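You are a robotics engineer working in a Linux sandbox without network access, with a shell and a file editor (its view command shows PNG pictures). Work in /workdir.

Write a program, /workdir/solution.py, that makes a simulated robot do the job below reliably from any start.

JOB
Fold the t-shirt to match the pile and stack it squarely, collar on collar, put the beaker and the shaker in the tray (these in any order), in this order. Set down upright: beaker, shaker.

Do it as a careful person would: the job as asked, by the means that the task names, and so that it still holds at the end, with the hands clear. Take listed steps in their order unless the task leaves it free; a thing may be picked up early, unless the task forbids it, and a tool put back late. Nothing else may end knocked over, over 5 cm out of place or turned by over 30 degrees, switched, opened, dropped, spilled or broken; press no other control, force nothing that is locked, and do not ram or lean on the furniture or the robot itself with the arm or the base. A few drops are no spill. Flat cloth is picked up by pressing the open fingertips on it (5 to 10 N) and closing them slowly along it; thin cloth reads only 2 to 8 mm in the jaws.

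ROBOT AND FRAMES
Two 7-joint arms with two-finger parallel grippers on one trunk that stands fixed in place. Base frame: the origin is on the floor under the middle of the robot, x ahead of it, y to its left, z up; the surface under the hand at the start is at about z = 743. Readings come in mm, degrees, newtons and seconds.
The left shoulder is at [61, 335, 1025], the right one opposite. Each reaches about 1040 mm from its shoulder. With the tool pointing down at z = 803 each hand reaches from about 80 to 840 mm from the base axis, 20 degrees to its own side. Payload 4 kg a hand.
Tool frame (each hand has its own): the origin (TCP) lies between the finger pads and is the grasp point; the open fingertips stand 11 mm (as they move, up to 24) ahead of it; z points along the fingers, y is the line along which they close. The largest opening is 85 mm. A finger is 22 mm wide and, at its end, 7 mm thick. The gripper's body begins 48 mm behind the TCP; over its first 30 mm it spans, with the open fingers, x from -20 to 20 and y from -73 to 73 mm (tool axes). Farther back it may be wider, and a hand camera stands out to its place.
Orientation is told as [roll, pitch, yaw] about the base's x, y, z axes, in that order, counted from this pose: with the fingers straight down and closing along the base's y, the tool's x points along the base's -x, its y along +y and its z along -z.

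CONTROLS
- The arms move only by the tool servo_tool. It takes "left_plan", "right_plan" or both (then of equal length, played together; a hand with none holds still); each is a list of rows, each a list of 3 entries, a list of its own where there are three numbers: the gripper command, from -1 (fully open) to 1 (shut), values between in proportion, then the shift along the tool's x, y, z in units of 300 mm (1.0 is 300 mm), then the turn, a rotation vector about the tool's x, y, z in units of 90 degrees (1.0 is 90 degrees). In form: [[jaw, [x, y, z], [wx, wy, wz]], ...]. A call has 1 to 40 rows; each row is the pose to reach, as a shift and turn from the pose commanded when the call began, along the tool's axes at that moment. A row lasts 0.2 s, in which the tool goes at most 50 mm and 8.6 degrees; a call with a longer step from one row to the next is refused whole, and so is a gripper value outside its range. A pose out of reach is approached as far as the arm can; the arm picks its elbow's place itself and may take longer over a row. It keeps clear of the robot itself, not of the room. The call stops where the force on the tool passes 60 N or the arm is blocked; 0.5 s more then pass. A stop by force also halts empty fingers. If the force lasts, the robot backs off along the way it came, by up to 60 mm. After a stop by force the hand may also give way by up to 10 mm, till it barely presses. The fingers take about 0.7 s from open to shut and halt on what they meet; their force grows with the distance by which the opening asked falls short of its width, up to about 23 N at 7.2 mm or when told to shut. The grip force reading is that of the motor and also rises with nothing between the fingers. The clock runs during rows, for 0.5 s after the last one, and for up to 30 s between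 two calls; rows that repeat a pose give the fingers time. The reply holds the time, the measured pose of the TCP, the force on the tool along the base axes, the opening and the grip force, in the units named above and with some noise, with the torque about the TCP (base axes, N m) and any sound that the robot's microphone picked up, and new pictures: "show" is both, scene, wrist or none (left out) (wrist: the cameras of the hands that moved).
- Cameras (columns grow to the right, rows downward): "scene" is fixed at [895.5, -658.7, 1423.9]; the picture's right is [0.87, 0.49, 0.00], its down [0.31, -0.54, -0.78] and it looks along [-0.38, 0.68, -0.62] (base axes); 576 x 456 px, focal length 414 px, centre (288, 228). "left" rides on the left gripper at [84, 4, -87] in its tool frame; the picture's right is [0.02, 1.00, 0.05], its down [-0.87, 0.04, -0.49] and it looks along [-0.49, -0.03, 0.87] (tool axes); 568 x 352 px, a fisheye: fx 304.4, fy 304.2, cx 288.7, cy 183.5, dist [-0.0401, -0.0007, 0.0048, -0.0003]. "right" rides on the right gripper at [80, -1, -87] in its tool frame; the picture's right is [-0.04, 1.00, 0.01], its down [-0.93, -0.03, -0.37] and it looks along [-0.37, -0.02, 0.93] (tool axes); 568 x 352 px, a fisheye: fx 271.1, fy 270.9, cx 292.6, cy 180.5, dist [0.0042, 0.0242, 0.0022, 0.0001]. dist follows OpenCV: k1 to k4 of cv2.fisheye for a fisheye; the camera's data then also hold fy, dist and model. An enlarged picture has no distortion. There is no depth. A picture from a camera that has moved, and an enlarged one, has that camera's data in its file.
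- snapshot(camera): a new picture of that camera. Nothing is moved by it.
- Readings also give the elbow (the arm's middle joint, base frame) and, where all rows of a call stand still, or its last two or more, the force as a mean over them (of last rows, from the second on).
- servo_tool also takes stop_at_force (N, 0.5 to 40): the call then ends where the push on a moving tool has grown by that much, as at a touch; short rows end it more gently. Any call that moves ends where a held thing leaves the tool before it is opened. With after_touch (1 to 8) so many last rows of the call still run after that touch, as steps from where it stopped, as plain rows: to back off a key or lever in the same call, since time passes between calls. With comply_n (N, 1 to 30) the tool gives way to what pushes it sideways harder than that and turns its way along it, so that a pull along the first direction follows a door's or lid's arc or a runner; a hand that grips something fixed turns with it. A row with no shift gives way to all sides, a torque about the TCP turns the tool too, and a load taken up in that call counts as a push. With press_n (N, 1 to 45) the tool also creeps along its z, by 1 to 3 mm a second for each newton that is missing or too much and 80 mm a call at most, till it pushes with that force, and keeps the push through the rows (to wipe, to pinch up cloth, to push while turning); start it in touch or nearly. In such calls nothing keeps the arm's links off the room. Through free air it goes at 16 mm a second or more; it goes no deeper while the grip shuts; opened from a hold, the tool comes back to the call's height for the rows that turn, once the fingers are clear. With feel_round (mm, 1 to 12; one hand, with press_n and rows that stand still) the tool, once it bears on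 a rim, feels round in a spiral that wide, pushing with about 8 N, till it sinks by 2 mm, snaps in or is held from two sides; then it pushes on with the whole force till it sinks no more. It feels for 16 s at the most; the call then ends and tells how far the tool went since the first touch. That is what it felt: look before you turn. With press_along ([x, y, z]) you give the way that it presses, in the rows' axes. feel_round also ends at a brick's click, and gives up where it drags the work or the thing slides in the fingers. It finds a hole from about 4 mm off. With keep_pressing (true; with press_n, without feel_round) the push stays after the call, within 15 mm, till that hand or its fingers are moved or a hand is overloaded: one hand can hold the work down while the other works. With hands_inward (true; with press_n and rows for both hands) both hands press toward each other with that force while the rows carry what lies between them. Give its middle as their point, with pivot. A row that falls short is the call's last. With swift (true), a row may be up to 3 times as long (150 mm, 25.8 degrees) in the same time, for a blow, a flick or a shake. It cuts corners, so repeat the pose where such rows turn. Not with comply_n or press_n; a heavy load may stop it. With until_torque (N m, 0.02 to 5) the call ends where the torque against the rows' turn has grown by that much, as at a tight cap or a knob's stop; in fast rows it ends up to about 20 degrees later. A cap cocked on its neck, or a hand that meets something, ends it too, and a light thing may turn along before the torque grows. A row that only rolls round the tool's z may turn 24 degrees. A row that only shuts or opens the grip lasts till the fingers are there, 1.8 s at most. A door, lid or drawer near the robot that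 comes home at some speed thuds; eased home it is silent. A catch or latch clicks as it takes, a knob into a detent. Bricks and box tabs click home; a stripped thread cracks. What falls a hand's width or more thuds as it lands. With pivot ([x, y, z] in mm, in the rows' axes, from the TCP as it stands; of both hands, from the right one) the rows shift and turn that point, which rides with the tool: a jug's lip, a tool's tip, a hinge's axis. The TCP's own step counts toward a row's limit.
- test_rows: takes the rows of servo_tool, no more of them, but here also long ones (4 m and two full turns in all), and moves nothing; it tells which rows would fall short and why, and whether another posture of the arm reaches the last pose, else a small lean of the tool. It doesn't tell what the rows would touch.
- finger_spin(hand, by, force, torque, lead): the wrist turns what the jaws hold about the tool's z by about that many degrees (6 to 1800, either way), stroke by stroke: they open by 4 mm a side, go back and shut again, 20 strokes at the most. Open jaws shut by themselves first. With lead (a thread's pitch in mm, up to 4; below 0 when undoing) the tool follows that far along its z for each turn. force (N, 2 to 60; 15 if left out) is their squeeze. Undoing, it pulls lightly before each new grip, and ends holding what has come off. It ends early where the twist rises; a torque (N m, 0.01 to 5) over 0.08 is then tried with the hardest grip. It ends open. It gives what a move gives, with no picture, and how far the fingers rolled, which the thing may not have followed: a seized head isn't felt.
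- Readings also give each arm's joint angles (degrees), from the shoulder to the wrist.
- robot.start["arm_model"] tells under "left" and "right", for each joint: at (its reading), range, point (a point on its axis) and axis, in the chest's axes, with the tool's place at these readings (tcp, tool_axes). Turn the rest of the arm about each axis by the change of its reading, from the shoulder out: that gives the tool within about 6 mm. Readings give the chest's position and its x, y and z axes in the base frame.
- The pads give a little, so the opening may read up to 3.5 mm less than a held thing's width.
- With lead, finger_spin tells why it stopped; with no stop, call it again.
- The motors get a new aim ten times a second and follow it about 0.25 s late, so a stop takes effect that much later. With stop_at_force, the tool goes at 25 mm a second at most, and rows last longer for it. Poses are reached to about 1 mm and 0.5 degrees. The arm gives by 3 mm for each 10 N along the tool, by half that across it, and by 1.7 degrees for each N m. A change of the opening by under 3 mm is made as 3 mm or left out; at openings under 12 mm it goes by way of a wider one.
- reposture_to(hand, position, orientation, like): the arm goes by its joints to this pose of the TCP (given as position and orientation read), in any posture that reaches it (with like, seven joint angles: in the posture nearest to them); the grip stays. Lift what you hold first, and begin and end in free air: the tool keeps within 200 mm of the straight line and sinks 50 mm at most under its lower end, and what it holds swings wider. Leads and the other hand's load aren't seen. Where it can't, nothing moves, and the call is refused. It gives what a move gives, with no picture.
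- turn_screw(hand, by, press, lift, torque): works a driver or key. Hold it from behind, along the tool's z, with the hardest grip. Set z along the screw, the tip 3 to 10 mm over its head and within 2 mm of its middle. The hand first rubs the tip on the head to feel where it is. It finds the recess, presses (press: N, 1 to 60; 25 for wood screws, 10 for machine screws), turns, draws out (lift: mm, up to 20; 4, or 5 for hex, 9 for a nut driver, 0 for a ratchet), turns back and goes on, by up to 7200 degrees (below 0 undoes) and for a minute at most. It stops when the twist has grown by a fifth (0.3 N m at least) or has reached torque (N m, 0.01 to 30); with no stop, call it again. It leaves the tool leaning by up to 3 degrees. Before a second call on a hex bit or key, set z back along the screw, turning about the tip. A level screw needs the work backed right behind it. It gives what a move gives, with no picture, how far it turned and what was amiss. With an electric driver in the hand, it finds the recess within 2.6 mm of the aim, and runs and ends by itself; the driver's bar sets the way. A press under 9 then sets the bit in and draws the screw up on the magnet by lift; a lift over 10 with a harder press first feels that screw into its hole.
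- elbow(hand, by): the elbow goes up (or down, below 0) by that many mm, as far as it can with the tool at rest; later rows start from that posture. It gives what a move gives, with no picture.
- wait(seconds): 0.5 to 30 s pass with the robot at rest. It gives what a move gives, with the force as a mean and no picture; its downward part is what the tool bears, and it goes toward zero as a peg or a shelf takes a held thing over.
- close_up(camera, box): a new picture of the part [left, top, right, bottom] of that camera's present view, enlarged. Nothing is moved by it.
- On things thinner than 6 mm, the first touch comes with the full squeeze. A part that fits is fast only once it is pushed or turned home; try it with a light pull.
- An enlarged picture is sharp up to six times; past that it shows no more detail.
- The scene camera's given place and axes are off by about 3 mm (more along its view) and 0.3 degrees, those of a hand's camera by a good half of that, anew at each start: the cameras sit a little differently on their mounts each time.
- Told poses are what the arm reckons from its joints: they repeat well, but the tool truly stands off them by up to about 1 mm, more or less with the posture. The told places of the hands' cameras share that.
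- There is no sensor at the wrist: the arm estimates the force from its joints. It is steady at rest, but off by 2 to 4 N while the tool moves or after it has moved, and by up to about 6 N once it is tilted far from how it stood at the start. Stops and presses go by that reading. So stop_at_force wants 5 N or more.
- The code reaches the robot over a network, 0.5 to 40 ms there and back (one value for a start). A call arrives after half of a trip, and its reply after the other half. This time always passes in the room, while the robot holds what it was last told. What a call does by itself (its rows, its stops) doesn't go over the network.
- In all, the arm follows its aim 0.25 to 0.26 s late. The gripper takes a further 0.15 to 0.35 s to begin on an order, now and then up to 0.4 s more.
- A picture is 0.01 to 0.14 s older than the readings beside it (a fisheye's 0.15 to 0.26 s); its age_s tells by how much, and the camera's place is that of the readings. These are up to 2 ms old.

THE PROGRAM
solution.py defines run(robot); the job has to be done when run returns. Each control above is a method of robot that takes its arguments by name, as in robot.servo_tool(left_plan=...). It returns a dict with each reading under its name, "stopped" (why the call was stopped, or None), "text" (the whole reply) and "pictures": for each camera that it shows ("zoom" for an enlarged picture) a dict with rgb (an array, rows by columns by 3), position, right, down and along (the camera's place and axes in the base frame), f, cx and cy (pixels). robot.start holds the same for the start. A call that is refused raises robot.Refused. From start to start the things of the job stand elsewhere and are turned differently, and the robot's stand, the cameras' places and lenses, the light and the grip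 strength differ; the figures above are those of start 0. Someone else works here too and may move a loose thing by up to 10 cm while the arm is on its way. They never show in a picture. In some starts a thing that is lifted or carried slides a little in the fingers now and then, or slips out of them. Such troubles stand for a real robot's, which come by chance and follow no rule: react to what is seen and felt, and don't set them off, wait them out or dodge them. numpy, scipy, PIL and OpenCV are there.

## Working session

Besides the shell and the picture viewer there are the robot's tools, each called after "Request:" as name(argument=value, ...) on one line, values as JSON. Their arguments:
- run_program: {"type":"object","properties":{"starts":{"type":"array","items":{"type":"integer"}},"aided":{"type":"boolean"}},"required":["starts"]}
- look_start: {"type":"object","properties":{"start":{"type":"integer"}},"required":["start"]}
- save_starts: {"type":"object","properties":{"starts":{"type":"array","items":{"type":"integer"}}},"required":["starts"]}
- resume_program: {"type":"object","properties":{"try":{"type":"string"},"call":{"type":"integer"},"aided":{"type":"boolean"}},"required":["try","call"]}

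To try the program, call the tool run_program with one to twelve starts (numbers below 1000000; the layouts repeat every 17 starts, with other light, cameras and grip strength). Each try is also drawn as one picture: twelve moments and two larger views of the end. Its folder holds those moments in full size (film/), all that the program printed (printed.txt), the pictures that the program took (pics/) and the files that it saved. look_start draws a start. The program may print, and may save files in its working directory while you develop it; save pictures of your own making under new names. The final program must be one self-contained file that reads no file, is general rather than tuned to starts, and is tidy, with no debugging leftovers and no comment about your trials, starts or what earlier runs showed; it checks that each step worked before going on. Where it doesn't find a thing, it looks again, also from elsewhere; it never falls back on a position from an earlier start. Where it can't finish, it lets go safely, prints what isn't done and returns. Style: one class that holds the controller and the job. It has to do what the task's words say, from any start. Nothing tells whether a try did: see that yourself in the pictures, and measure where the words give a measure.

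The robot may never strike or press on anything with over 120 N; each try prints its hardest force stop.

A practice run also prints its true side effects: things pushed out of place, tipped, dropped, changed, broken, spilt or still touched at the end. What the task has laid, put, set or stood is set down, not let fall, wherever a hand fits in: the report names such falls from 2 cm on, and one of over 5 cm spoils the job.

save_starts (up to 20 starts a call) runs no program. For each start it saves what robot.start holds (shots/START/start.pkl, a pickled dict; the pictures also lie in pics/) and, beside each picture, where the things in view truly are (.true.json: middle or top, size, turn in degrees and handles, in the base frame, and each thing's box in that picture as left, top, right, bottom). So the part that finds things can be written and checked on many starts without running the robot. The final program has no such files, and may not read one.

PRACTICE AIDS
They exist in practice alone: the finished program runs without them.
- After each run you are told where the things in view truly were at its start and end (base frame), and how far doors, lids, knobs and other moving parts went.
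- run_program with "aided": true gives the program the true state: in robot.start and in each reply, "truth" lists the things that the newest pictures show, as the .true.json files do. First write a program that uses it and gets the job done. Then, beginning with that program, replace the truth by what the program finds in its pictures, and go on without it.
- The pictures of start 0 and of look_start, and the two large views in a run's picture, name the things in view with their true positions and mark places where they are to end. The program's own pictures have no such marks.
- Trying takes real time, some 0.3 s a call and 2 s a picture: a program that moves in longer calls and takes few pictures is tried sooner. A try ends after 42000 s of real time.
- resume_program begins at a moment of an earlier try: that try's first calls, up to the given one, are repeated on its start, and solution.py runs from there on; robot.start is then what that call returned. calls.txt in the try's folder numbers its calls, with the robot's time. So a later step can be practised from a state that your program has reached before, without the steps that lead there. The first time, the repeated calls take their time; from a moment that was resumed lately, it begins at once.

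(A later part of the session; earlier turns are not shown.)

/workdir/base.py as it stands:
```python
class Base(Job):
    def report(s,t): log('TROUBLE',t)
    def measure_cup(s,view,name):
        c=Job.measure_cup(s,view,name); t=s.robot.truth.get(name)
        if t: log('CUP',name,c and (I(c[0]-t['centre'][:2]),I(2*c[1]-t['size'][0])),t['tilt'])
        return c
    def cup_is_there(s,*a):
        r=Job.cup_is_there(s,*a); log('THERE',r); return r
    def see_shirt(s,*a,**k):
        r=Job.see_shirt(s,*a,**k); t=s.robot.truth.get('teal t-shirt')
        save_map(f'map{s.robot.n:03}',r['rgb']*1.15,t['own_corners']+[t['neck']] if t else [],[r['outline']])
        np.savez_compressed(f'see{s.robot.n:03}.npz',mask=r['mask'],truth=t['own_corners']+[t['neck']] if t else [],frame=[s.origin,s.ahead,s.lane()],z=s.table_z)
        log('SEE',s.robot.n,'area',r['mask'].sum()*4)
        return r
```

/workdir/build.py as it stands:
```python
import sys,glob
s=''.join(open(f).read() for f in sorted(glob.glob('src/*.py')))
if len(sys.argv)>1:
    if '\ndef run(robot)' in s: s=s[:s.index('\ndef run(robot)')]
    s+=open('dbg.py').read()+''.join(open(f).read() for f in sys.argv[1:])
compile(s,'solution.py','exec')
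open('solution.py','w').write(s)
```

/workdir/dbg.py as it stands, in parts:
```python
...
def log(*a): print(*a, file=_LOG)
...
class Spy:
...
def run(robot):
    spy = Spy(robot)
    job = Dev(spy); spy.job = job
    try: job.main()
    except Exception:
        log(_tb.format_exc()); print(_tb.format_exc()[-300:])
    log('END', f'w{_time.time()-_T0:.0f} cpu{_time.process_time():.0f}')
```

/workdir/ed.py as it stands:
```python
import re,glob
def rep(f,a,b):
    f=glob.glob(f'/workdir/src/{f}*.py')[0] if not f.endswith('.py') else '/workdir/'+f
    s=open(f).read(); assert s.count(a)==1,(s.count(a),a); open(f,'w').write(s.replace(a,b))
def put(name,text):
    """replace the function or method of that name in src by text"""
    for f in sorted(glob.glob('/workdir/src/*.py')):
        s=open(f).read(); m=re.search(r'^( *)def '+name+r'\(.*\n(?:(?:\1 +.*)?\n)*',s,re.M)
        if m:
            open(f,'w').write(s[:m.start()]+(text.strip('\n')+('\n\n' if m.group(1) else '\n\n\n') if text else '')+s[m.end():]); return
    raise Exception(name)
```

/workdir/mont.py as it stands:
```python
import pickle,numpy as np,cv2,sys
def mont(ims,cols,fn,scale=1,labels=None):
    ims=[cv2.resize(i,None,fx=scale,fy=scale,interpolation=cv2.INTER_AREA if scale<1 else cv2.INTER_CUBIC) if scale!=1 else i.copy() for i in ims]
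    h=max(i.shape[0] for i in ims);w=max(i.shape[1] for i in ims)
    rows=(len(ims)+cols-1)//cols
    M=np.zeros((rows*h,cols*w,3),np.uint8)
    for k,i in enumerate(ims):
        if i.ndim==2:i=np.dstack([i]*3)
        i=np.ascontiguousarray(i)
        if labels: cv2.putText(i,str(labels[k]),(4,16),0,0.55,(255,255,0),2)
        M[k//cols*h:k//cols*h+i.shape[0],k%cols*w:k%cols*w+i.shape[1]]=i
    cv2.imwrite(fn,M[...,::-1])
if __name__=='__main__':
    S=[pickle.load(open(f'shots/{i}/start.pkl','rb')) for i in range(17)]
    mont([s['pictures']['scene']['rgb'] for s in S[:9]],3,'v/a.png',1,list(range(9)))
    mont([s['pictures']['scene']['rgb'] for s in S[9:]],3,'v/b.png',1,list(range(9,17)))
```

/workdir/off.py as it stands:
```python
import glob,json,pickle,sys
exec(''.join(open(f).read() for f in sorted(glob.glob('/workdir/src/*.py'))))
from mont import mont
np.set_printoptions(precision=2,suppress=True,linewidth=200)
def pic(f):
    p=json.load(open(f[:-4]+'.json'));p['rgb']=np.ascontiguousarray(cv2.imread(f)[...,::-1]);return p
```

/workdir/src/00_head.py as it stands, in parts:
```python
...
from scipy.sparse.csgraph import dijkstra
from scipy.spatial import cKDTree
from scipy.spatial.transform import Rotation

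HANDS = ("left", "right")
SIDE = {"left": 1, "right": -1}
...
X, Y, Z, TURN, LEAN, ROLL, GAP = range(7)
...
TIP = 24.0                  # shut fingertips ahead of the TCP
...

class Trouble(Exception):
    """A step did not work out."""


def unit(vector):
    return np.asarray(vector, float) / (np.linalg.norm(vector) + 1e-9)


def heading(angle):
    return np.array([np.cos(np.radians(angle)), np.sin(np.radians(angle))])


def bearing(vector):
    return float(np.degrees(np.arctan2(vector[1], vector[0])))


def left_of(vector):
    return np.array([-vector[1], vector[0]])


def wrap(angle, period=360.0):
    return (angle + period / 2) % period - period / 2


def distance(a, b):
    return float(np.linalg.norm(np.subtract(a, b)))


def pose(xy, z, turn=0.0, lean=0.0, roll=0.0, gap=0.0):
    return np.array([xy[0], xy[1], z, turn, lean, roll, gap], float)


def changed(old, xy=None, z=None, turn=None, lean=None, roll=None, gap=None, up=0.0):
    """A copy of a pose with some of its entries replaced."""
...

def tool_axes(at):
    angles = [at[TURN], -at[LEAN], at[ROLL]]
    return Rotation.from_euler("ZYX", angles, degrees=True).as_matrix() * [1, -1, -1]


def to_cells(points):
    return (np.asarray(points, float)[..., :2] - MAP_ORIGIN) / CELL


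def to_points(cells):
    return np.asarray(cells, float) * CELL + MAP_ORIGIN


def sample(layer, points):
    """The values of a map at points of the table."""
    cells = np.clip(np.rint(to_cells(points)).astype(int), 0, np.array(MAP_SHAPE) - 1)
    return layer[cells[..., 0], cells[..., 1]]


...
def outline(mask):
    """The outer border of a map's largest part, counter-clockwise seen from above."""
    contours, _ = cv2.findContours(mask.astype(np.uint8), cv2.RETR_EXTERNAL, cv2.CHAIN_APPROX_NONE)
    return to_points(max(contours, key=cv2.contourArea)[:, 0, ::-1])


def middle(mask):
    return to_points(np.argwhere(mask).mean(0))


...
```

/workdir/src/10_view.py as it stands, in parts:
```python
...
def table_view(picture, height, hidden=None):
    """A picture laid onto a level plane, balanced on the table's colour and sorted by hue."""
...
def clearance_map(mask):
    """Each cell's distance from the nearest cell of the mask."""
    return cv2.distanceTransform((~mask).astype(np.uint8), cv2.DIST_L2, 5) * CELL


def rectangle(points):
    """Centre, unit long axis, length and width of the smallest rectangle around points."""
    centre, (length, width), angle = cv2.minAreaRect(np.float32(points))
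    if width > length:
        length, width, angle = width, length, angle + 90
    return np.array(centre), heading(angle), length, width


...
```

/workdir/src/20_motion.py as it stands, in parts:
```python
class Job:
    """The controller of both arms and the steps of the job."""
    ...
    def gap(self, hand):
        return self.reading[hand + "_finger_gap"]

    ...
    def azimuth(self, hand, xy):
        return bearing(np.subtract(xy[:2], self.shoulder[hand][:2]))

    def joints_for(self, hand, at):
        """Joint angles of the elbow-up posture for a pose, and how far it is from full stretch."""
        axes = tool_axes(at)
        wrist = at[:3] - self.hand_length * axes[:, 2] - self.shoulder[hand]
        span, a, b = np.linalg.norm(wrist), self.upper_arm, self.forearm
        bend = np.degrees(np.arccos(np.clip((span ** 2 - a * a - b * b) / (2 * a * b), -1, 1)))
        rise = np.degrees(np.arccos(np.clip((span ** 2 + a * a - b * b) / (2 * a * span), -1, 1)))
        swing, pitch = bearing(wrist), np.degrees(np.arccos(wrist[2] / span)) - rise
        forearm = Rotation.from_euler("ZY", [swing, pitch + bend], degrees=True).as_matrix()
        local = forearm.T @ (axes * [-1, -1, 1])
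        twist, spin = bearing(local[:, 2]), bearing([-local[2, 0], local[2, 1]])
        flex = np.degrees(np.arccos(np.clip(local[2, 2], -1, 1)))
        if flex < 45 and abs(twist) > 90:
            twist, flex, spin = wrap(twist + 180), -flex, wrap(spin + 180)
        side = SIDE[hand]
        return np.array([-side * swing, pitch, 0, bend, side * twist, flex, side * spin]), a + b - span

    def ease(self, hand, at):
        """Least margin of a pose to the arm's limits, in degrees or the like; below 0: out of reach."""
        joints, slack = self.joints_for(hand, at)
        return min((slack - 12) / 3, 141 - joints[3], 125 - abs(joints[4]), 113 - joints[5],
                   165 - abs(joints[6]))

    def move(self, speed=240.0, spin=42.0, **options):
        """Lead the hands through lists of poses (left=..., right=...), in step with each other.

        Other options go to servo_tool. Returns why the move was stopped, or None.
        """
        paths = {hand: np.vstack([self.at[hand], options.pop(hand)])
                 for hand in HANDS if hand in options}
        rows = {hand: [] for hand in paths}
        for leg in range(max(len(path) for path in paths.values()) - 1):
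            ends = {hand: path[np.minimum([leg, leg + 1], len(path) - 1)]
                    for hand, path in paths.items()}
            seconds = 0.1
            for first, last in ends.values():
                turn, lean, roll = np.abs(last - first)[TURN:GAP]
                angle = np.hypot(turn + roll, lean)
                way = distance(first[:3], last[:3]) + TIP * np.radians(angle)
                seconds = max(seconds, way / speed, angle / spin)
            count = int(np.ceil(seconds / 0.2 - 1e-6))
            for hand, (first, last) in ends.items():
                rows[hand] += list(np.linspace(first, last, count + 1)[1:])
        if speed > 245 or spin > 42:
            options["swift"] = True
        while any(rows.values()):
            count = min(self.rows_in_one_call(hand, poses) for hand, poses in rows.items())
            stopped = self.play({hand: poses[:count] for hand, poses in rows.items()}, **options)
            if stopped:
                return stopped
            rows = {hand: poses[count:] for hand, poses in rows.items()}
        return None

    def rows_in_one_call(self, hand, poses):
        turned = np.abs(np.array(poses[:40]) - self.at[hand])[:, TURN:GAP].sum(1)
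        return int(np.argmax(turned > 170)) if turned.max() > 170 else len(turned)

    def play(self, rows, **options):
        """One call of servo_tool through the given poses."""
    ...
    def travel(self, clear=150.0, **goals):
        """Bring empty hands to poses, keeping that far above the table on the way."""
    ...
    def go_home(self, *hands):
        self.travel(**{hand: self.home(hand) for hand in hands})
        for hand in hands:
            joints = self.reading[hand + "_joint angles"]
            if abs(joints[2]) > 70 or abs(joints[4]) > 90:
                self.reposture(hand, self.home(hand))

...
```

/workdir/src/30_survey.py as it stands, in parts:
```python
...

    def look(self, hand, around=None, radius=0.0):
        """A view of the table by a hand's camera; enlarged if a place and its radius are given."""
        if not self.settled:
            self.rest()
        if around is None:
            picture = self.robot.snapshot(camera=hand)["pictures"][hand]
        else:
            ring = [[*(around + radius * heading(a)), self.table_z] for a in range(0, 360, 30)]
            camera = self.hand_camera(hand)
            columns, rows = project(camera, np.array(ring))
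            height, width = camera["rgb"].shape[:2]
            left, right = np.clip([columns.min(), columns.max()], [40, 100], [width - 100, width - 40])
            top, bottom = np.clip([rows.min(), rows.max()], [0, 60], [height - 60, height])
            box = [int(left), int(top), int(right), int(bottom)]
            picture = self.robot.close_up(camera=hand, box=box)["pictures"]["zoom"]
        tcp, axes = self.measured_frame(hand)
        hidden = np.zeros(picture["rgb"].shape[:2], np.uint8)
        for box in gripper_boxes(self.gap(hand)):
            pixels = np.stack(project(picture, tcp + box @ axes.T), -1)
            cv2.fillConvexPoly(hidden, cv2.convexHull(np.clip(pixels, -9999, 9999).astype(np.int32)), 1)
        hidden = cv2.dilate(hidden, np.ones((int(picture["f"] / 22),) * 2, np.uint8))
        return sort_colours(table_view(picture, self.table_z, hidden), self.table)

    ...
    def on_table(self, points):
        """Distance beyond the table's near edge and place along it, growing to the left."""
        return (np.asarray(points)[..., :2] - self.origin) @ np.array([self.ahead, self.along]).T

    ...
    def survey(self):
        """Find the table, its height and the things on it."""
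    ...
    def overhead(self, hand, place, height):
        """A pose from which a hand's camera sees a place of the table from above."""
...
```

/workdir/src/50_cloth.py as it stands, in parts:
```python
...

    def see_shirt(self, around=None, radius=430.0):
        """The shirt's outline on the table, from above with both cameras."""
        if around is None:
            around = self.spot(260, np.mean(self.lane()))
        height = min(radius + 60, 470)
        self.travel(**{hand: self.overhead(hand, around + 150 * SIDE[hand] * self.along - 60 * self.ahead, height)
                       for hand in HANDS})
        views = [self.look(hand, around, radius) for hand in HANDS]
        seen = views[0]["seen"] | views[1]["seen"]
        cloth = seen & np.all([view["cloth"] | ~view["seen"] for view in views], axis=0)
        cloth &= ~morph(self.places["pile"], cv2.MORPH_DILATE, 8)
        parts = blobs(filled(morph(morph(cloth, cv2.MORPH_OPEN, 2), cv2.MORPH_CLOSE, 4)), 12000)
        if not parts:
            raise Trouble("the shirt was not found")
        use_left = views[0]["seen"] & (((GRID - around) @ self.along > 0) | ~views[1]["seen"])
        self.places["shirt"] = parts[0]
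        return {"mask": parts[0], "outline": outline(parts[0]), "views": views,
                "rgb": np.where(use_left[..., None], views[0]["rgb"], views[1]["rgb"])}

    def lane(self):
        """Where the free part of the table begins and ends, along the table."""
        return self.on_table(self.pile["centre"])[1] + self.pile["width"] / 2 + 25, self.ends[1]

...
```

View /workdir/v/a.png

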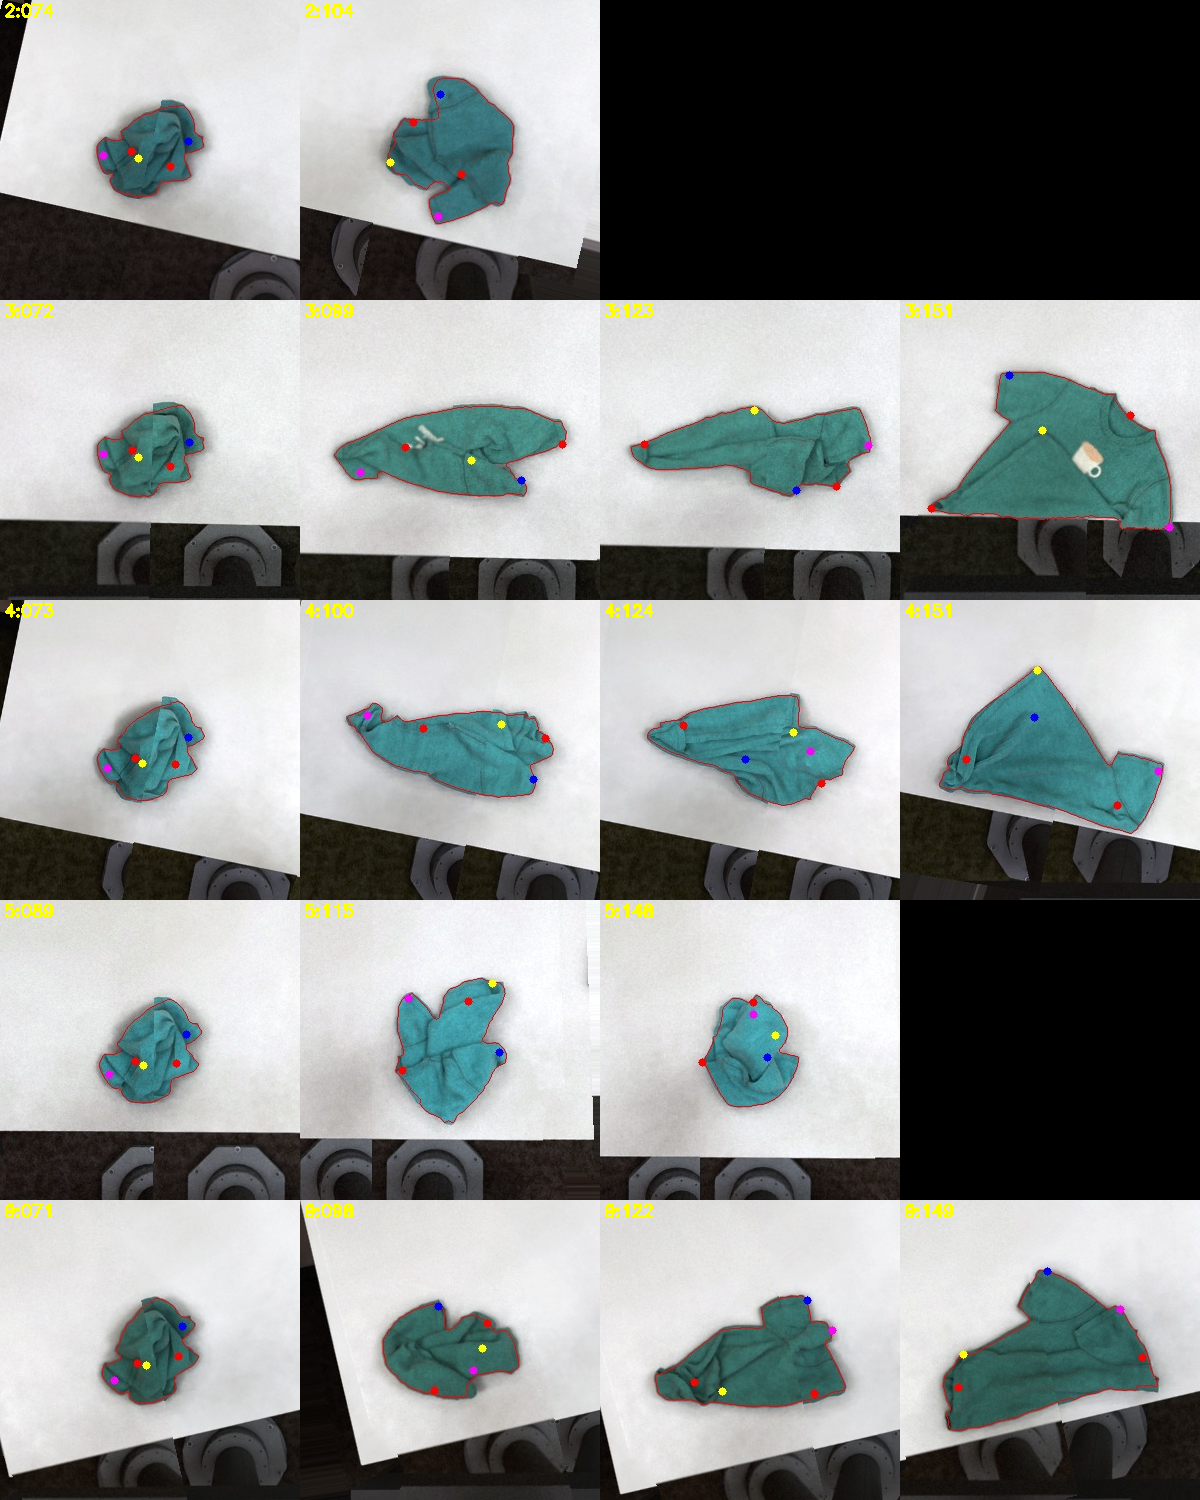

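View /workdir/start0/pics/000_scene.png

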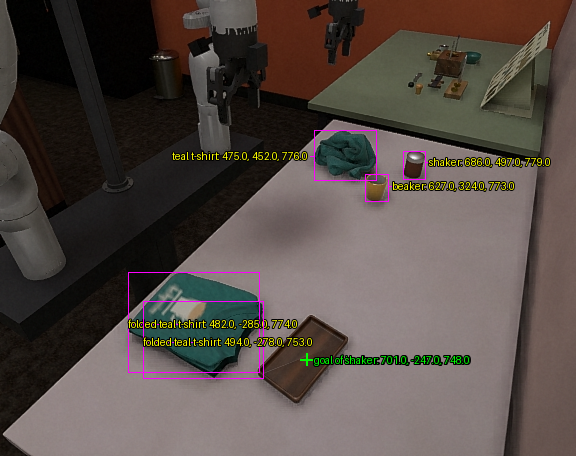

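```bash
cd /workdir && cat > t4.py <<'E'
from off import *
class R: pass
r=R(); r.start=pickle.load(open('shots/3/start.pkl','rb')); j=Job(r)
print(j.upper_arm,j.forearm,j.hand_length,j.shoulder, list(r.start.keys()))
print(r.start['arm_model']['left']['range'])
for h in (0,60,250,450,560):
  o=[]
  for lean in (0,15,30,45,60,75,90):
    ok=[d for d in range(100,1100,5) if j.ease('left',pose((61+d,335),743+h,0,lean))>2]
    o.append((lean,ok[0],ok[-1]) if ok else (lean,))
  print(h,o)
for k in range(17):
    T={}
    for f in glob.glob(f'shots/{k}/pics/*.true.json'):
        for t in json.load(open(f))['things']:
            if t['name'] not in T or t['name'].startswith('fold') and t['centre'][2]>T[t['name']]['centre'][2]: T[t['name']]=t
    p=T['folded teal t-shirt']; g=lambda n:(T[n].get('centre') or T[n].get('top'))[:2] if n in T else None
    print(k,'pile',p['centre'][:2],wrap(p['yaw']+90),p['size'],'heap',g('teal t-shirt'),'tray',g('tray'),'b',g('beaker'),'s',g('shaker'))
E
python t4.py; tail -5 runs/007_start3/calls.txt | cut -c1-200; grep TABLE runs/007*/log.txt
```

```text
420.8010218618772 314.5072495189896 333.5004038769578 {'left': array([  60.2,  330.1, 1024.7]), 'right': array([  60.2, -329.9, 1024.7])} ['stopped', 'text', 'time', 'left_position', 'left_orientation', 'left_force', 'left_torque', 'left_finger_gap', 'left_grasp_force', 'left_joint angles', 'left_elbow', 'right_position', 'right_orientation', 'right_force', 'right_torque', 'right_finger_gap', 'right_grasp_force', 'right_joint angles', 'right_elbow', 'chest position', 'chest axes', 'pictures', 'arm_model']
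[[-175.0, 175.0], [-126.0, 126.0], [-175.0, 175.0], [2.0, 145.0], [-175.0, 175.0], [-117.0, 117.0], [-175.0, 175.0]]
0 [(0, 275, 710), (15, 360, 800), (30, 445, 880), (45, 560, 950), (60, 750, 995), (75, 895, 1010), (90, 270, 990)]
60 [(0, 255, 705), (15, 345, 795), (30, 435, 880), (45, 515, 950), (60, 710, 1000), (75, 880, 1025), (90, 980, 1010)]
250 [(0, 100, 645), (15, 100, 740), (30, 270, 835), (45, 425, 920), (60, 530, 990), (75, 745, 1035), (90, 935, 1045)]
450 [(0, 135, 450), (15, 100, 605), (30, 170, 715), (45, 235, 825), (60, 290, 920), (75, 430, 990), (90, 715, 1025)]
560 [(0,), (15, 275, 405), (30, 170, 605), (45, 240, 735), (60, 290, 850), (75, 320, 935), (90, 335, 990)]
0 pile [482.0, -285.0] 6.0 [189.0, 229.0, 21.0] heap [475.0, 452.0] tray [701.0, -247.0] b [627.0, 324.0] s [686.0, 497.0]
1 pile [545.0, -305.0] 9.0 [189.0, 229.0, 21.0] heap [473.0, 432.0] tray [759.0, -273.0] b [609.0, 349.0] s [740.0, 248.0]
2 pile [424.0, -380.0] -9.0 [189.0, 229.0, 21.0] heap [582.0, 338.0] tray [606.0, -423.0] b [707.0, 174.0] s [795.0, 263.0]
3 pile [438.0, -470.0] 1.0 [189.0, 229.0, 21.0] heap [455.0, 174.0] tray [661.0, -432.0] b [641.0, 331.0] s [621.0, 55.0]
4 pile [348.0, -492.0] -13.0 [189.0, 229.0, 21.0] heap [533.0, 222.0] tray [545.0, -509.0] b [756.0, 92.0] s [669.0, -2.0]
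5 pile [569.0, -484.0] 0.0 [189.0, 229.0, 21.0] heap [579.0, 180.0] tray [766.0, -434.0] b [752.0, 394.0] s [701.0, 236.0]
6 pile [418.0, -400.0] -5.0 [189.0, 229.0, 21.0] heap [556.0, 302.0] tray [617.0, -420.0] b [715.0, 256.0] s [659.0, 397.0]
7 pile [477.0, -355.0] 12.0 [189.0, 229.0, 21.0] heap [377.0, 420.0] tray [665.0, -284.0] b [536.0, 270.0] s [641.0, 426.0]
8 pile [412.0, -407.0] 6.0 [189.0, 229.0, 21.0] heap [377.0, 296.0] tray [621.0, -367.0] b [563.0, 474.0] s [552.0, 297.0]
9 pile [572.0, -479.0] 12.0 [189.0, 229.0, 21.0] heap [448.0, 167.0] tray [774.0, -459.0] b [526.0, 297.0] s [607.0, 30.0]
10 pile [545.0, -409.0] 7.0 [189.0, 229.0, 21.0] heap [489.0, 294.0] tray [736.0, -396.0] b [685.0, 161.0] s [556.0, 420.0]
11 pile [533.0, -265.0] 0.0 [189.0, 229.0, 21.0] heap [545.0, 381.0] tray [766.0, -261.0] b [667.0, 288.0] s [734.0, 458.0]
12 pile [535.0, -189.0] 14.0 [189.0, 229.0, 21.0] heap [475.0, 448.0] tray [763.0, -264.0] b [566.0, 268.0] s [656.0, 459.0]
13 pile [390.0, -325.0] 1.0 [189.0, 229.0, 21.0] heap [424.0, 287.0] tray [606.0, -349.0] b [611.0, 234.0] s [674.0, 361.0]
14 pile [539.0, -346.0] 18.0 [189.0, 229.0, 21.0] heap [412.0, 173.0] tray [776.0, -359.0] b [445.0, 434.0] s [626.0, 306.0]
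160 252.0 s wait
161 252.0 s close_up
162 253.0 s servo_tool
163 254.0 s wait
164 254.1 s close_up
runs/007_start16/log.txt:TABLE [238.   0.] 4.8 [-747.4  999.5] pile [ 149.9 -447. ] [-0.5 -2.1] [0,225,186,31]
runs/007_start2/log.txt:TABLE [357.9   0. ] -12.8 [-680.7  675.4] pile [ 145. -358.] [-3.7 -1.1] [0,224,186,35]
runs/007_start3/log.txt:TABLE [310.2   0. ] -1.2 [-784.3  576.7] pile [ 135.3 -467.3] [-2.8 -0.2] [0,224,187,39]
runs/007_start4/log.txt:TABLE [303.4   0. ] -11.2 [-783.3  576.1] pile [ 141.6 -473.2] [2.  0.3] [1,225,186,35]
runs/007_start5/log.txt:TABLE [427.2   0. ] -0.2 [-775.9  586.5] pile [ 145.7 -485.6] [ 1.8 -2.2] [0,224,186,36]
runs/007_start9/log.txt:TABLE [310.2   0. ] 13.0 [-892.2  470.6] pile [ 147.7 -524.4] [0.  1.2] [1,225,186,37]Traceback (most recent call last):
  File "/workdir/t4.py", line 17, in <module>
    p=T['folded teal t-shirt']; g=lambda n:(T[n].get('centre') or T[n].get('top'))[:2] if n in T else None
      ~^^^^^^^^^^^^^^^^^^^^^^^
KeyError: 'folded teal t-shirt'
```

```bash
cd /workdir
cat > src/15_shape.py <<'E'
def resample(corners, step):
    """Evenly spaced points along a line through corners; further columns are carried along."""
    corners = np.asarray(corners, float)
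    gone = np.r_[0, np.cumsum(np.linalg.norm(np.diff(corners[:, :3], axis=0), axis=1))]
    stops = np.linspace(0, gone[-1], int(np.ceil(gone[-1] / step)) + 1)
    return np.stack([np.interp(stops, gone, column) for column in corners.T], -1)


def ring(corners, step):
    """Evenly spaced points round a polygon, counter-clockwise, and their outward normals."""
    if cv2.contourArea(np.float32(corners), True) < 0:
        corners = corners[::-1]
    points = resample(np.vstack([corners, corners[:1]]), step)[:-1]
    tangents = np.roll(points, -1, 0) - np.roll(points, 1, 0)
    return points, tangents[:, ::-1] * [1, -1] / np.linalg.norm(tangents, axis=1, keepdims=True)


def turned(points, angle):
    return np.asarray(points, float) @ np.array([heading(angle), heading(angle + 90)])


def mirrored(points, origin, normal):
    return points - 2 * ((points - origin) @ normal)[..., None] * normal


EDGE, EDGE_NORMALS = ring(np.vstack([HALF_SHIRT, HALF_SHIRT[-2:0:-1] * [1, -1]]), 8)
FABRIC = np.array([(x, y) for x in range(6, 500, 12) for y in range(-294, 300, 12)
                   if cv2.pointPolygonTest(np.float32(EDGE), (x, y), False) > 0], float)


def shirt_guesses(border, normals):
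    """Places and turns of a flat shirt whose edge runs along much of a border."""
    guesses, centre = [], border.mean(0)
    for angle in range(0, 360, 4):
        own, seen = np.nonzero(turned(EDGE_NORMALS, angle) @ normals.T > 0.96)
        votes = border[seen] - turned(EDGE, angle)[own] - centre
        counts = ndimage.gaussian_filter(np.histogram2d(*votes.T, 100, [[-500, 500]] * 2)[0], 0.9)
        for peak in np.argwhere((counts == ndimage.maximum_filter(counts, 7)) & (counts > 0.7 * counts.max())):
            guesses.append((counts[tuple(peak)], centre + 10 * peak - 495, float(angle)))
    return [guess[1:] for guess in sorted(guesses, key=lambda guess: -guess[0])[:50]]


def settle_guess(tree, normals, neck, angle):
    """Shift and turn a flat shirt till its edge lies best on the border near it."""
    for gate in (20, 16, 12, 10, 8, 8):
        arms, own = turned(EDGE, angle), turned(EDGE_NORMALS, angle)
        apart, nearest = tree.query(neck + arms)
        near = (apart < gate) & ((own * normals[nearest]).sum(1) > 0.8)
        slopes = np.c_[own, (arms[:, 0] * own[:, 1] - arms[:, 1] * own[:, 0]) / 200][near]
        misses = ((tree.data[nearest] - neck - arms) * own).sum(1)[near]
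        step = np.linalg.solve(slopes.T @ slopes + np.eye(3), slopes.T @ misses)
        neck, angle = neck + step[:2], angle + np.degrees(step[2] / 200)
    return neck, angle


def match_shirt(mask):
    """Explain a patch of cloth as a flat shirt with up to two flaps folded over.

    Gives the neck's place, the bearing from there to the hem, where each point of EDGE lies,
    which of them show in the outline and which of those have no other part on or under them.
    """
    border, normals = ring(outline(mask), 6)
    tree, outside = cKDTree(border), clearance_map(mask)
    cloth = to_points(5 * np.argwhere(mask[::5, ::5]))
    corners = cv2.approxPolyDP(cv2.convexHull(np.float32(border)), 8, True)[:, 0]
    creases = [(a, -unit(left_of(b - a))) for a, b in zip(corners, np.roll(corners, -1, 0))
               if distance(a, b) > 60]
    matches = []
    for guess in shirt_guesses(border, normals):
        neck, angle = settle_guess(tree, normals, *guess)
        points = neck + turned(np.vstack([EDGE, EDGE + EDGE_NORMALS, FABRIC]), angle)
        folds = np.zeros(len(points), int)
        for _ in range(2):
            flaps = [(points - origin) @ normal > 0 for origin, normal in creases]
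            tries = [np.where(flap[:, None], mirrored(points, *crease), points)
                     for flap, crease in zip(flaps, creases)]
            astray = [np.mean(sample(outside, layout) > 10) for layout in tries]
            if min(astray, default=1) < np.mean(sample(outside, points) > 10) - 0.015:
                points, folds = tries[np.argmin(astray)], folds + flaps[np.argmin(astray)]
        edge, beside, fabric = np.split(points, [len(EDGE), 2 * len(EDGE)])
        apart, nearest = tree.query(edge)
        shows = (apart < 9) & (((beside - edge) * normals[nearest]).sum(1) > 0.7)
        wrong = np.mean(sample(outside, fabric) > 10) + np.mean(cKDTree(fabric).query(cloth)[0] > 16)
        matches.append({"score": len(set(nearest[shows])) / len(EDGE) - wrong, "neck": neck, "angle": angle,
                        "edge": edge, "shows": shows, "fabric": fabric, "apart": apart,
                        "folds": folds[:len(EDGE)], "nearest": border[nearest]})
    best = max(matches, key=lambda match: match["score"])
    stacked = (cdist(best["edge"], best["fabric"]) < 28) & (cdist(EDGE, FABRIC) > 70)
    best["free"] = best["shows"] & ~stacked.any(1)
    return best


E
python - <<'E'
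from ed import *
rep('00','from scipy.spatial import cKDTree\n','from scipy.spatial import cKDTree\nfrom scipy.spatial.distance import cdist\n')
rep('00','\n\nclass Trouble','''# Half the outline of the flat shirt: how far below the collar's tips, how far from its middle line.
HALF_SHIRT = np.array([(15, 0), (11, 35), (0, 56), (33, 130), (75, 190), (135, 246), (196, 200), (194, 162),
                       (440, 160), (440, 0)], float)


class Trouble''')
E
cat > mt.py <<'E'
from off import *
import time
def draw(f,size=300):
    d=np.load(f); m=d['mask']; t=time.time(); b=match_shirt(m); t=time.time()-t
    im=np.ascontiguousarray(cv2.imread(f.replace('see','map').replace('.npz','.jpg'))[::-1,::-1,::-1])
    for p,s,fr in zip(b['edge'],b['shows'],b['free']):
        cv2.circle(im,tuple(int(c) for c in np.rint(to_cells(p))[::-1]),1,(0,255,0) if fr else (255,160,0) if s else (0,0,0),-1)
    im=im[::-1,::-1]; p=np.argwhere(m[::-1,::-1]); c=(p.min(0)+p.max(0))//2
    im=np.pad(im,((size//2,)*2,(size//2,)*2,(0,0)))[c[0]:c[0]+size,c[1]:c[1]+size]
    return im,f.split('start')[1].replace('/see',':')[:-4]+f' s{b["score"]:.2f} a{m.sum()*4//1000} {t:.1f}s'
if __name__=='__main__':
    r=[draw(f) for f in sys.argv[3:]]
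    mont([x[0] for x in r],int(sys.argv[1]),'v/a.png',float(sys.argv[2]),[x[1] for x in r])
E
python mt.py 4 1 runs/007_start[2349]/see1*.npz
```

```text
(no output)
```

View /workdir/v/a.png

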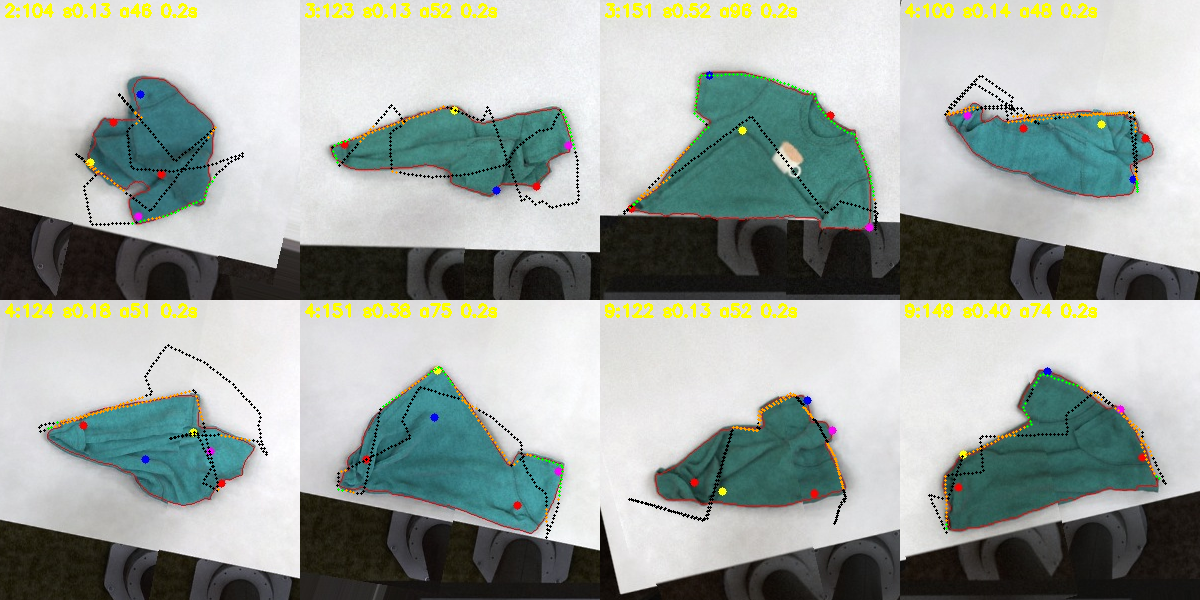

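```bash
cd /workdir && python - <<'E'
from ed import *
put('tool_axes','''
def tool_axes(at):
    angles = at[..., TURN:GAP] * [1, -1, 1]
    return Rotation.from_euler("ZYX", angles, degrees=True).as_matrix() * [1, -1, -1]
''')
put('joints_for','''
    def joints_for(self, hand, at):
        """Joint angles of the elbow-up posture for poses, and how far they are from full stretch."""
        axes = tool_axes(at)
        x, y, z = (at[..., :3] - self.hand_length * axes[..., 2] - self.shoulder[hand]).T
        span, a, b = np.sqrt(x * x + y * y + z * z), self.upper_arm, self.forearm
        bend = np.arccos(np.clip((span ** 2 - a * a - b * b) / (2 * a * b), -1, 1))
        rise = np.arccos(np.clip((span ** 2 + a * a - b * b) / (2 * a * span), -1, 1))
        swing, pitch = np.arctan2(y, x), np.arccos(z / span) - rise
        forearm = Rotation.from_euler("ZY", np.stack([swing, pitch + bend], -1))
        local = forearm.inv().as_matrix() @ (axes * [-1, -1, 1])
        twist = np.arctan2(local[..., 1, 2], local[..., 0, 2])
        spin = np.arctan2(local[..., 2, 1], -local[..., 2, 0])
        flex = np.arccos(np.clip(local[..., 2, 2], -1, 1))
        over = (flex < np.pi / 4) & (np.abs(twist) > np.pi / 2)
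        twist, spin = (SIDE[hand] * wrap(angle + np.pi * over, 2 * np.pi) for angle in (twist, spin))
        joints = [-SIDE[hand] * swing, pitch, 0 * bend, bend, twist, np.where(over, -flex, flex), spin]
        return np.degrees(joints), a + b - span
''')
put('ease','''
    def ease(self, hand, at):
        """Least margin of poses to the arm's limits, in degrees or the like; below 0: out of reach."""
        joints, slack = self.joints_for(hand, at)
        return np.min([(slack - 12) / 3, 141 - joints[3], 125 - abs(joints[4]), 113 - joints[5],
                       165 - abs(joints[6])], axis=0)

    def room_between(self, poses):
        """The least room between the two arms while they go through lists of poses together."""
        balls = []
        for hand, at in poses.items():
            axes, (swing, pitch) = tool_axes(at), np.radians(self.joints_for(hand, at)[0][:2])
            upper = [np.sin(pitch) * np.cos(swing), -SIDE[hand] * np.sin(pitch) * np.sin(swing), np.cos(pitch)]
            elbow = self.shoulder[hand] + self.upper_arm * np.transpose(upper)
            wrist, body = (at[:, :3] - back * axes[..., 2] for back in (self.hand_length, 70))
            camera = at[:, :3] + axes @ (self.mount[hand]["position"] - [0, 0, TIP + 10])
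            balls.append(np.array([*np.linspace(elbow, wrist, 7), *np.linspace(wrist, body, 6)[1:], camera]))
        radii = np.array([60] * 7 + [50] * 5 + [30])
        apart = np.linalg.norm(balls[0][:, None] - balls[1], axis=-1).min(-1)
        return (apart - radii - radii[:, None]).min()

    def steer(self, hand, path, closing):
        """Cost and poses of leading pinched cloth along rows of x, y, height and the cloth's turn.

        The hand closes about along a bearing, turns with the cloth and leans as little as it can.
        """
        turns, leans = np.mgrid[-160:161:10, 0:76:7.5].reshape(2, -1)
        turns += 10 * round(self.azimuth(hand, path[0]) / 10) + wrap(closing, 10)
        poses = np.zeros((len(path), len(turns), 7))
        poses[..., :3], poses[..., TURN], poses[..., LEAN] = path[:, None, :3], turns, leans
        poses[..., Z] += self.table_z + 11 * np.sin(np.radians(leans))
        ease = self.ease(hand, poses.reshape(-1, 7)).reshape(len(path), -1)
        weight = np.r_[1, np.full(len(path) - 2, 1 / len(path)), 1][:, None]
        strain = weight * leans * (1 + (leans > 50)) / 2 + 1000 * (ease < 1) + np.clip(5 - ease, 0, 4)
        steps = ((turns - turns[:, None]) ** 2 + (leans - leans[:, None]) ** 2) / 200
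        steps[steps > 2.5] = np.inf
        plans = []
        for first in np.unique(turns)[::2]:
            costs = strain + weight * (turns - first - path[:, 3:]) ** 2 / 60
            totals = [np.where(turns == first, costs[0], np.inf) + wrap(first + 90 - closing, 180) ** 2 / 90]
            for cost in costs[1:]:
                totals.append(cost + (totals[-1] + steps).min(1))
            states = [totals[-1].argmin()]
            for total in totals[-2::-1]:
                states.append((total + steps[states[-1]]).argmin())
            plans.append((totals[-1].min(), poses[np.arange(len(path)), states[::-1]]))
        cost, best = min(plans, key=lambda plan: plan[0])
        best[1:-1, TURN:GAP] = (best[:-2] + 2 * best[1:-1] + best[2:])[:, TURN:GAP] / 4
        return cost, best

    def steer_both(self, choices):
        """The cheapest of several choices of a path and a closing bearing for each hand, or None."""
        plans = []
        for choice in choices:
            steered = {hand: self.steer(hand, *wish) for hand, wish in choice.items()}
            cost = sum(cost for cost, _ in steered.values())
            poses = {hand: poses for hand, (_, poses) in steered.items()}
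            if cost < 1000 and self.room_between(poses) > 10:
                plans.append((cost, poses))
        return min(plans, key=lambda plan: plan[0])[1] if plans else None
''')
rep('30','def look(self, hand, around=None, radius=0.0):','def look(self, hand, around=None, radius=0.0, height=0.0):')
rep('30','table_view(picture, self.table_z, hidden)','table_view(picture, self.table_z + height, hidden)')
rep('dbg.py','''    spy = Spy(robot)
''','''    spy = Spy(robot); spy.resumed = None
    if robot.start.get('time', 1) != 0 or 'arm_model' not in robot.start:
        st = dict(robot.wait(seconds=0.5)); spy.resumed = st['time']; log('RESUMED', st['time'], list(robot.start))
        st['arm_model'] = _MODEL; st['pictures'] = {h: robot.snapshot(camera=h)['pictures'][h] for h in HANDS}
        spy.start = st
''')
rep('build.py',"    s+=open('dbg.py')","    import pickle; s+='\\n_MODEL = '+repr(pickle.load(open('shots/3/start.pkl','rb'))['arm_model'])+'\\n'\n    s+=open('dbg.py')")
E
cat > t4.py <<'E'
from off import *
import time
class R: pass
r=R(); r.start=pickle.load(open('shots/3/start.pkl','rb')); j=Job(r)
print(j.joints_for('left',j.at['left']), j.ease('left',j.at['left']))
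for w in (90,145,200):
  for tl,tr in((0,0),(90,-90),(-90,-90),(-90,90)):
    print(w,tl,tr,round(j.room_between({'left':pose((500,w/2),743,tl)[None],'right':pose((500,-w/2),743,tr)[None]})),end=' | ')
  print()
t=time.time()
p=resample([(500,150,0,0),(900,150,470,0),(450,150,10,0)],45); c,q=j.steer('left',p,0); print(time.time()-t,c); print(q[::3,:5])
E
python t4.py
```

```text
(array([ 15.29,  21.64,   0.  ,  84.72,   0.03,  73.55, 164.6 ]), np.float64(187.26044851412632)) 0.39846475752139554
90 0 0 -30 | 90 90 -90 -30 | 90 -90 -90 -65 | 90 -90 90 -66 | 
145 0 0 25 | 145 90 -90 25 | 145 -90 -90 -12 | 145 -90 90 -46 | 
200 0 0 80 | 200 90 -90 80 | 200 -90 -90 43 | 200 -90 90 -15 | 
0.06845641136169434 29.871760256165686
[[ 500.    150.    743.    -80.      0.  ]
 [ 584.52  150.    842.32  -80.      0.  ]
 [ 669.05  150.    943.07  -80.      7.5 ]
 [ 753.57  150.   1046.45  -67.5    30.  ]
 [ 838.1   150.   1148.04  -42.5    46.88]
 [ 875.59  150.   1197.58  -42.5    58.12]
 [ 784.39  150.   1101.52  -52.5    37.5 ]
 [ 693.2   150.   1004.45  -77.5    15.  ]
 [ 602.    150.    908.37  -80.      0.  ]
 [ 510.8   150.    815.15  -80.      0.  ]]
```

```bash
cd /workdir && python - <<'E'
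from ed import *
rep('50','def see_shirt(self, around=None, radius=430.0):','def see_shirt(self, around=None, radius=430.0, thickness=3.0):')
rep('50','self.look(hand, around, radius) for','self.look(hand, around, radius, thickness) for')
put('pinch','''
    def pinch(self, gap, **poses):
        """Press the open fingertips on the cloth and close them slowly."""
        self.travel(**{hand: changed(at, gap=gap, up=60) for hand, at in poses.items()})
        self.move(speed=130, **{hand: changed(at, gap=gap, up=8) for hand, at in poses.items()})
        self.play({hand: [changed(self.at[hand], gap=gap * share) for share in (1, 1, 1, 1, 0.7, 0.45, 0)]
                   for hand in poses}, press_n=8)
''')
put('let_go','''
    def let_go(self, *hands, gap=30):
        self.move(**{hand: [changed(self.at[hand], gap=gap, up=up) for up in (0, 20, 68)] for hand in hands})

    def follow(self, poses):
        """Lead the hands that hold the cloth through their poses, a row for each."""
        stopped = self.move(speed=740, spin=125, **poses)
        if stopped or min(self.gap(hand) for hand in poses) < 0.5:
            raise Trouble("the cloth slipped or caught")
''')
E
cat > src/55_spread.py <<'E'
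    # ------------------------------------------------------------------ spreading the shirt

    def swings(self, grips, closings, stations):
        """Choices for carrying two pinched places through stations of middle, height, bearing and width."""
        line = grips[0] - grips[1]
        keys = np.array([[*np.mean(grips, axis=0), height, bearing(line), distance(*grips)] for height in (0, 40)]
                        + [[*place, *rest] for place, *rest in stations])
        choices = []
        for order in (HANDS, HANDS[::-1]):
            angles = wrap(keys[:, 3] - 90 * SIDE[order[0]])
            if np.abs(angles).max() < 120:
                rows = resample(np.c_[keys[:, :3], angles, keys[:, 4]], 45)
                arm = heading(rows[:, 3] + 90).T * rows[:, 4:] / 2
                choices.append({hand: (np.c_[rows[:, :2] + SIDE[hand] * arm, rows[:, 2], rows[:, 3] - angles[0]],
                                       closing) for hand, closing in zip(order, closings)})
        return choices

    def berth(self, points):
        """The shift that brings points onto the free part of the table, as near to the robot as may be."""
        beyond, along = self.on_table(points).T
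        sideways = max(self.lane()[0] + 20 - along.min(), -(along.min() + along.max()) / 2)
        return (45 - beyond.min()) * self.ahead + sideways * self.along

    def plan_lay(self, match, keys, angle, hand_side):
        """Poses that lift the shirt by two points of its edge and lay it flat with its hem toward a bearing."""
        inward = -match["normals"][keys]
        grips = match["nearest"][keys] + self.depth * inward
        flat = turned(np.vstack([EDGE[keys] - self.depth * EDGE_NORMALS[keys], EDGE]) * [1, hand_side], angle)
        flat += self.berth(flat)
        end, line = flat[:2].mean(0), flat[0] - flat[1]
        trail = unit(left_of(line)) * np.sign((flat.mean(0) - end) @ left_of(line))
        length = ((flat - end) @ trail).max()
        start, rest = end + (length + 50) * trail, (bearing(line), np.linalg.norm(line) - self.slack)
        first = bearing(grips[0] - grips[1]), rest[1]
        stations = [((match["fabric"].mean(0) + start) / 2, 0.75 * length, *first),
                    (start, length + 35, *rest), (end, 6, *rest)]
        return self.steer_both(self.swings(grips, [first[0] + self.closing] * 2, stations))

    def carry_cloth(self, poses, gap=30):
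        """Pinch the cloth at the first poses, lead it through the others and let it go."""
        if poses is None:
            raise Trouble("the hands cannot make that move with the cloth")
        self.pinch(gap, **{hand: path[0] for hand, path in poses.items()})
        self.follow({hand: path[1:] for hand, path in poses.items()})
        self.let_go(*poses)

    # ------------------------------------------------------------------ folding

    def corner(self, border, near, outward):
        """The point of a border that stands out farthest toward a direction, close to an expected place."""
        return border[np.argmax(border @ unit(outward) - 2 * np.maximum(np.linalg.norm(border - near, axis=1) - 60, 0))]

    def fold_side(self, shirt, neck, angle, side):
        """Turn one sleeve and side over onto the back."""
        border = turned(shirt["outline"] - neck, -angle) * [1, side]
        grips = [self.corner(border, HALF_SHIRT[5], (0, 1)) + (0, -self.depth - 6),
                 self.corner(border, HALF_SHIRT[8], (1, 1)) + (-18, -self.depth)]
        crease = self.pile["width"] / 2 + 2
        paths = []
        for down, out in grips:
            arm = out - crease
            arc = np.linspace(0, np.pi, 13)
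            flat = np.c_[np.full(len(arc), down), side * (crease + arm * np.cos(arc))]
            paths.append(np.c_[neck + turned(flat, angle), 0.85 * arm * np.sin(arc) ** 1.5 + 14 * arc / np.pi, 0 * arc])
        self.carry_cloth(self.steer_both([{hand: (path, angle + self.closing) for hand, path in zip(order, paths)}
                                          for order in (HANDS, HANDS[::-1])]))

    def fold_across(self, shirt, angle):
        """Bring the collar end over onto the hem, so that the print lies on top."""
        centre, axis, length, width = rectangle(shirt["outline"])
        axis = axis * np.sign(axis @ heading(angle))
        start = centre - (length / 2 - 14 - self.depth) * axis
        grips = [start + side * 75 * left_of(axis) for side in (1, -1)]
        rest, arm = (bearing(axis) + 90, 150), distance(start, centre)
        stations = [(centre - 0.5 * arm * axis, 0.7 * arm, *rest), (centre, 0.95 * arm, *rest),
                    (centre + 0.5 * arm * axis, 0.7 * arm, *rest), (centre + arm * axis, 22, *rest)]
        self.carry_cloth(self.steer_both(self.swings(grips, [rest[0] + self.closing] * 2, stations)))

    def stack(self, shirt, angle):
        """Carry the folded shirt by its fold and lay it on the pile."""
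        centre, axis, length, width = rectangle(shirt["outline"])
        axis = axis * np.sign(axis @ heading(angle))
        start = centre - (length / 2 - 22) * axis
        grips = [start + side * 75 * left_of(axis) for side in (1, -1)]
        pile, top = self.pile, 41
        end, rest = pile["centre"] - (length / 2 - 22) * pile["axis"], (bearing(pile["axis"]) + 90, 150)
        stations = [(centre + 50 * axis, length + top, bearing(axis) + 90, 150),
                    (end + (length + 20) * pile["axis"], length + top + 10, *rest), (end, top + 10, *rest)]
        self.carry_cloth(self.steer_both(self.swings(grips, [bearing(axis) + 90 + self.closing] * 2, stations)), 40)

E
python - <<'E'
from ed import *
rep('15','''"folds": folds[:len(EDGE)],''','''"normals": beside - edge, "folds": folds[:len(EDGE)],''')
E
cat > e4.py <<'E'
class Dev(Base):
    def main(s):
        s.survey()
        k=0 if s.robot.resumed<253.2 else 1 if s.robot.resumed<254.3 else 2
        s.closing,s.depth,s.slack=[(90,10,5),(0,15,20),(90,20,5)][k]; log('VARIANT',k)
        s.pile['width']=189
        sh=s.see_shirt(middle(s.places['shirt']),340); m=match_shirt(sh['mask']); log('MATCH',m['score'])
        keys=[np.linalg.norm(EDGE-(45,150*k),axis=1).argmin() for k in (1,-1)]
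        a=bearing(s.ahead)
        s.carry_cloth(s.plan_lay(m,keys,a,-(-1)**m['folds'][keys[0]]))
        c=(s.at['left']+s.at['right'])[:2]/2+180*s.ahead
        sh=s.see_shirt(c,340); m=match_shirt(sh['mask']); log('MATCH',m['score'])
        neck,a=m['neck'],m['angle']
        for side in (1,-1):
            s.fold_side(sh,neck,a,side)
            sh=s.see_shirt(c,320,6)
            b,n=ring(sh['outline'],6); neck,a=settle_guess(cKDTree(b),n,neck,a)
        s.fold_across(sh,a)
        sh=s.see_shirt(c+100*s.ahead,220,12)
        s.stack(sh,a)
        s.go_home('left'); s.travel(right=s.overhead('right',s.pile['centre'],300)); s.look('right',s.pile['centre'],200)
E
python build.py base.py e4.py
```

```text
(no output)
```

Request:
resume_program(try="007_start3", call=161, aided=true)

```text
start 3: the program ran to its end; ended at 282 s after 21 calls; force stops 0; side effects: none; picture: runs/008_start3/film.png
truly, at the start (base frame, mm): teal t-shirt middle [455.0, 174.0, 777.0], its own corners (two of the hem, then the upper outer ends) [[425.0, 136.0, 745.0], [442.0, 200.0, 745.0], [449.0, 270.0, 745.0], [473.0, 98.0, 744.0]], the middle of its top edge [456.0, 212.0, 795.0], 18% lying open; beaker middle [641.0, 331.0, 772.0], turned 57.0 degrees; tray top [661.0, -432.0, 748.0], turned -72.0 degrees; shaker middle [621.0, 55.0, 780.0], turned -51.0 degrees; folded teal t-shirt middle [438.0, -470.0, 774.0], turned -89.0 degrees; folded teal t-shirt middle [448.0, -465.0, 753.0], turned -92.0 degrees
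truly, at the end (base frame, mm): teal t-shirt middle [414.0, 150.0, 748.0], its own corners (two of the hem, then the upper outer ends) [[332.0, 406.0, 757.0], [488.0, 185.0, 760.0], [295.0, -70.0, 713.0], [599.0, 250.0, 744.0]], the middle of its top edge [518.0, 9.0, 745.0], 65% lying open; beaker middle [800.0, -577.0, 772.0], turned -2.0 degrees; tray top [661.0, -432.0, 748.0], turned -72.0 degrees; shaker middle [720.0, -669.0, 780.0], turned -103.0 degrees; folded teal t-shirt middle [438.0, -470.0, 774.0], turned -89.0 degrees; folded teal t-shirt middle [448.0, -465.0, 753.0], turned -92.0 degrees
  ~~~~~~~~^^
  File "solution.py", line 1166, in main
    s.survey()
    ~~~~~~~~^^
  File "solution.py", line 600, in survey
    self.find_pile()
    ~~~~~~~~~~~~~~^^
  File "solution.py", line 692, in find_pile
    raise Trouble("the pile was not found")
<run_path>.Trouble: the pile was not found
```

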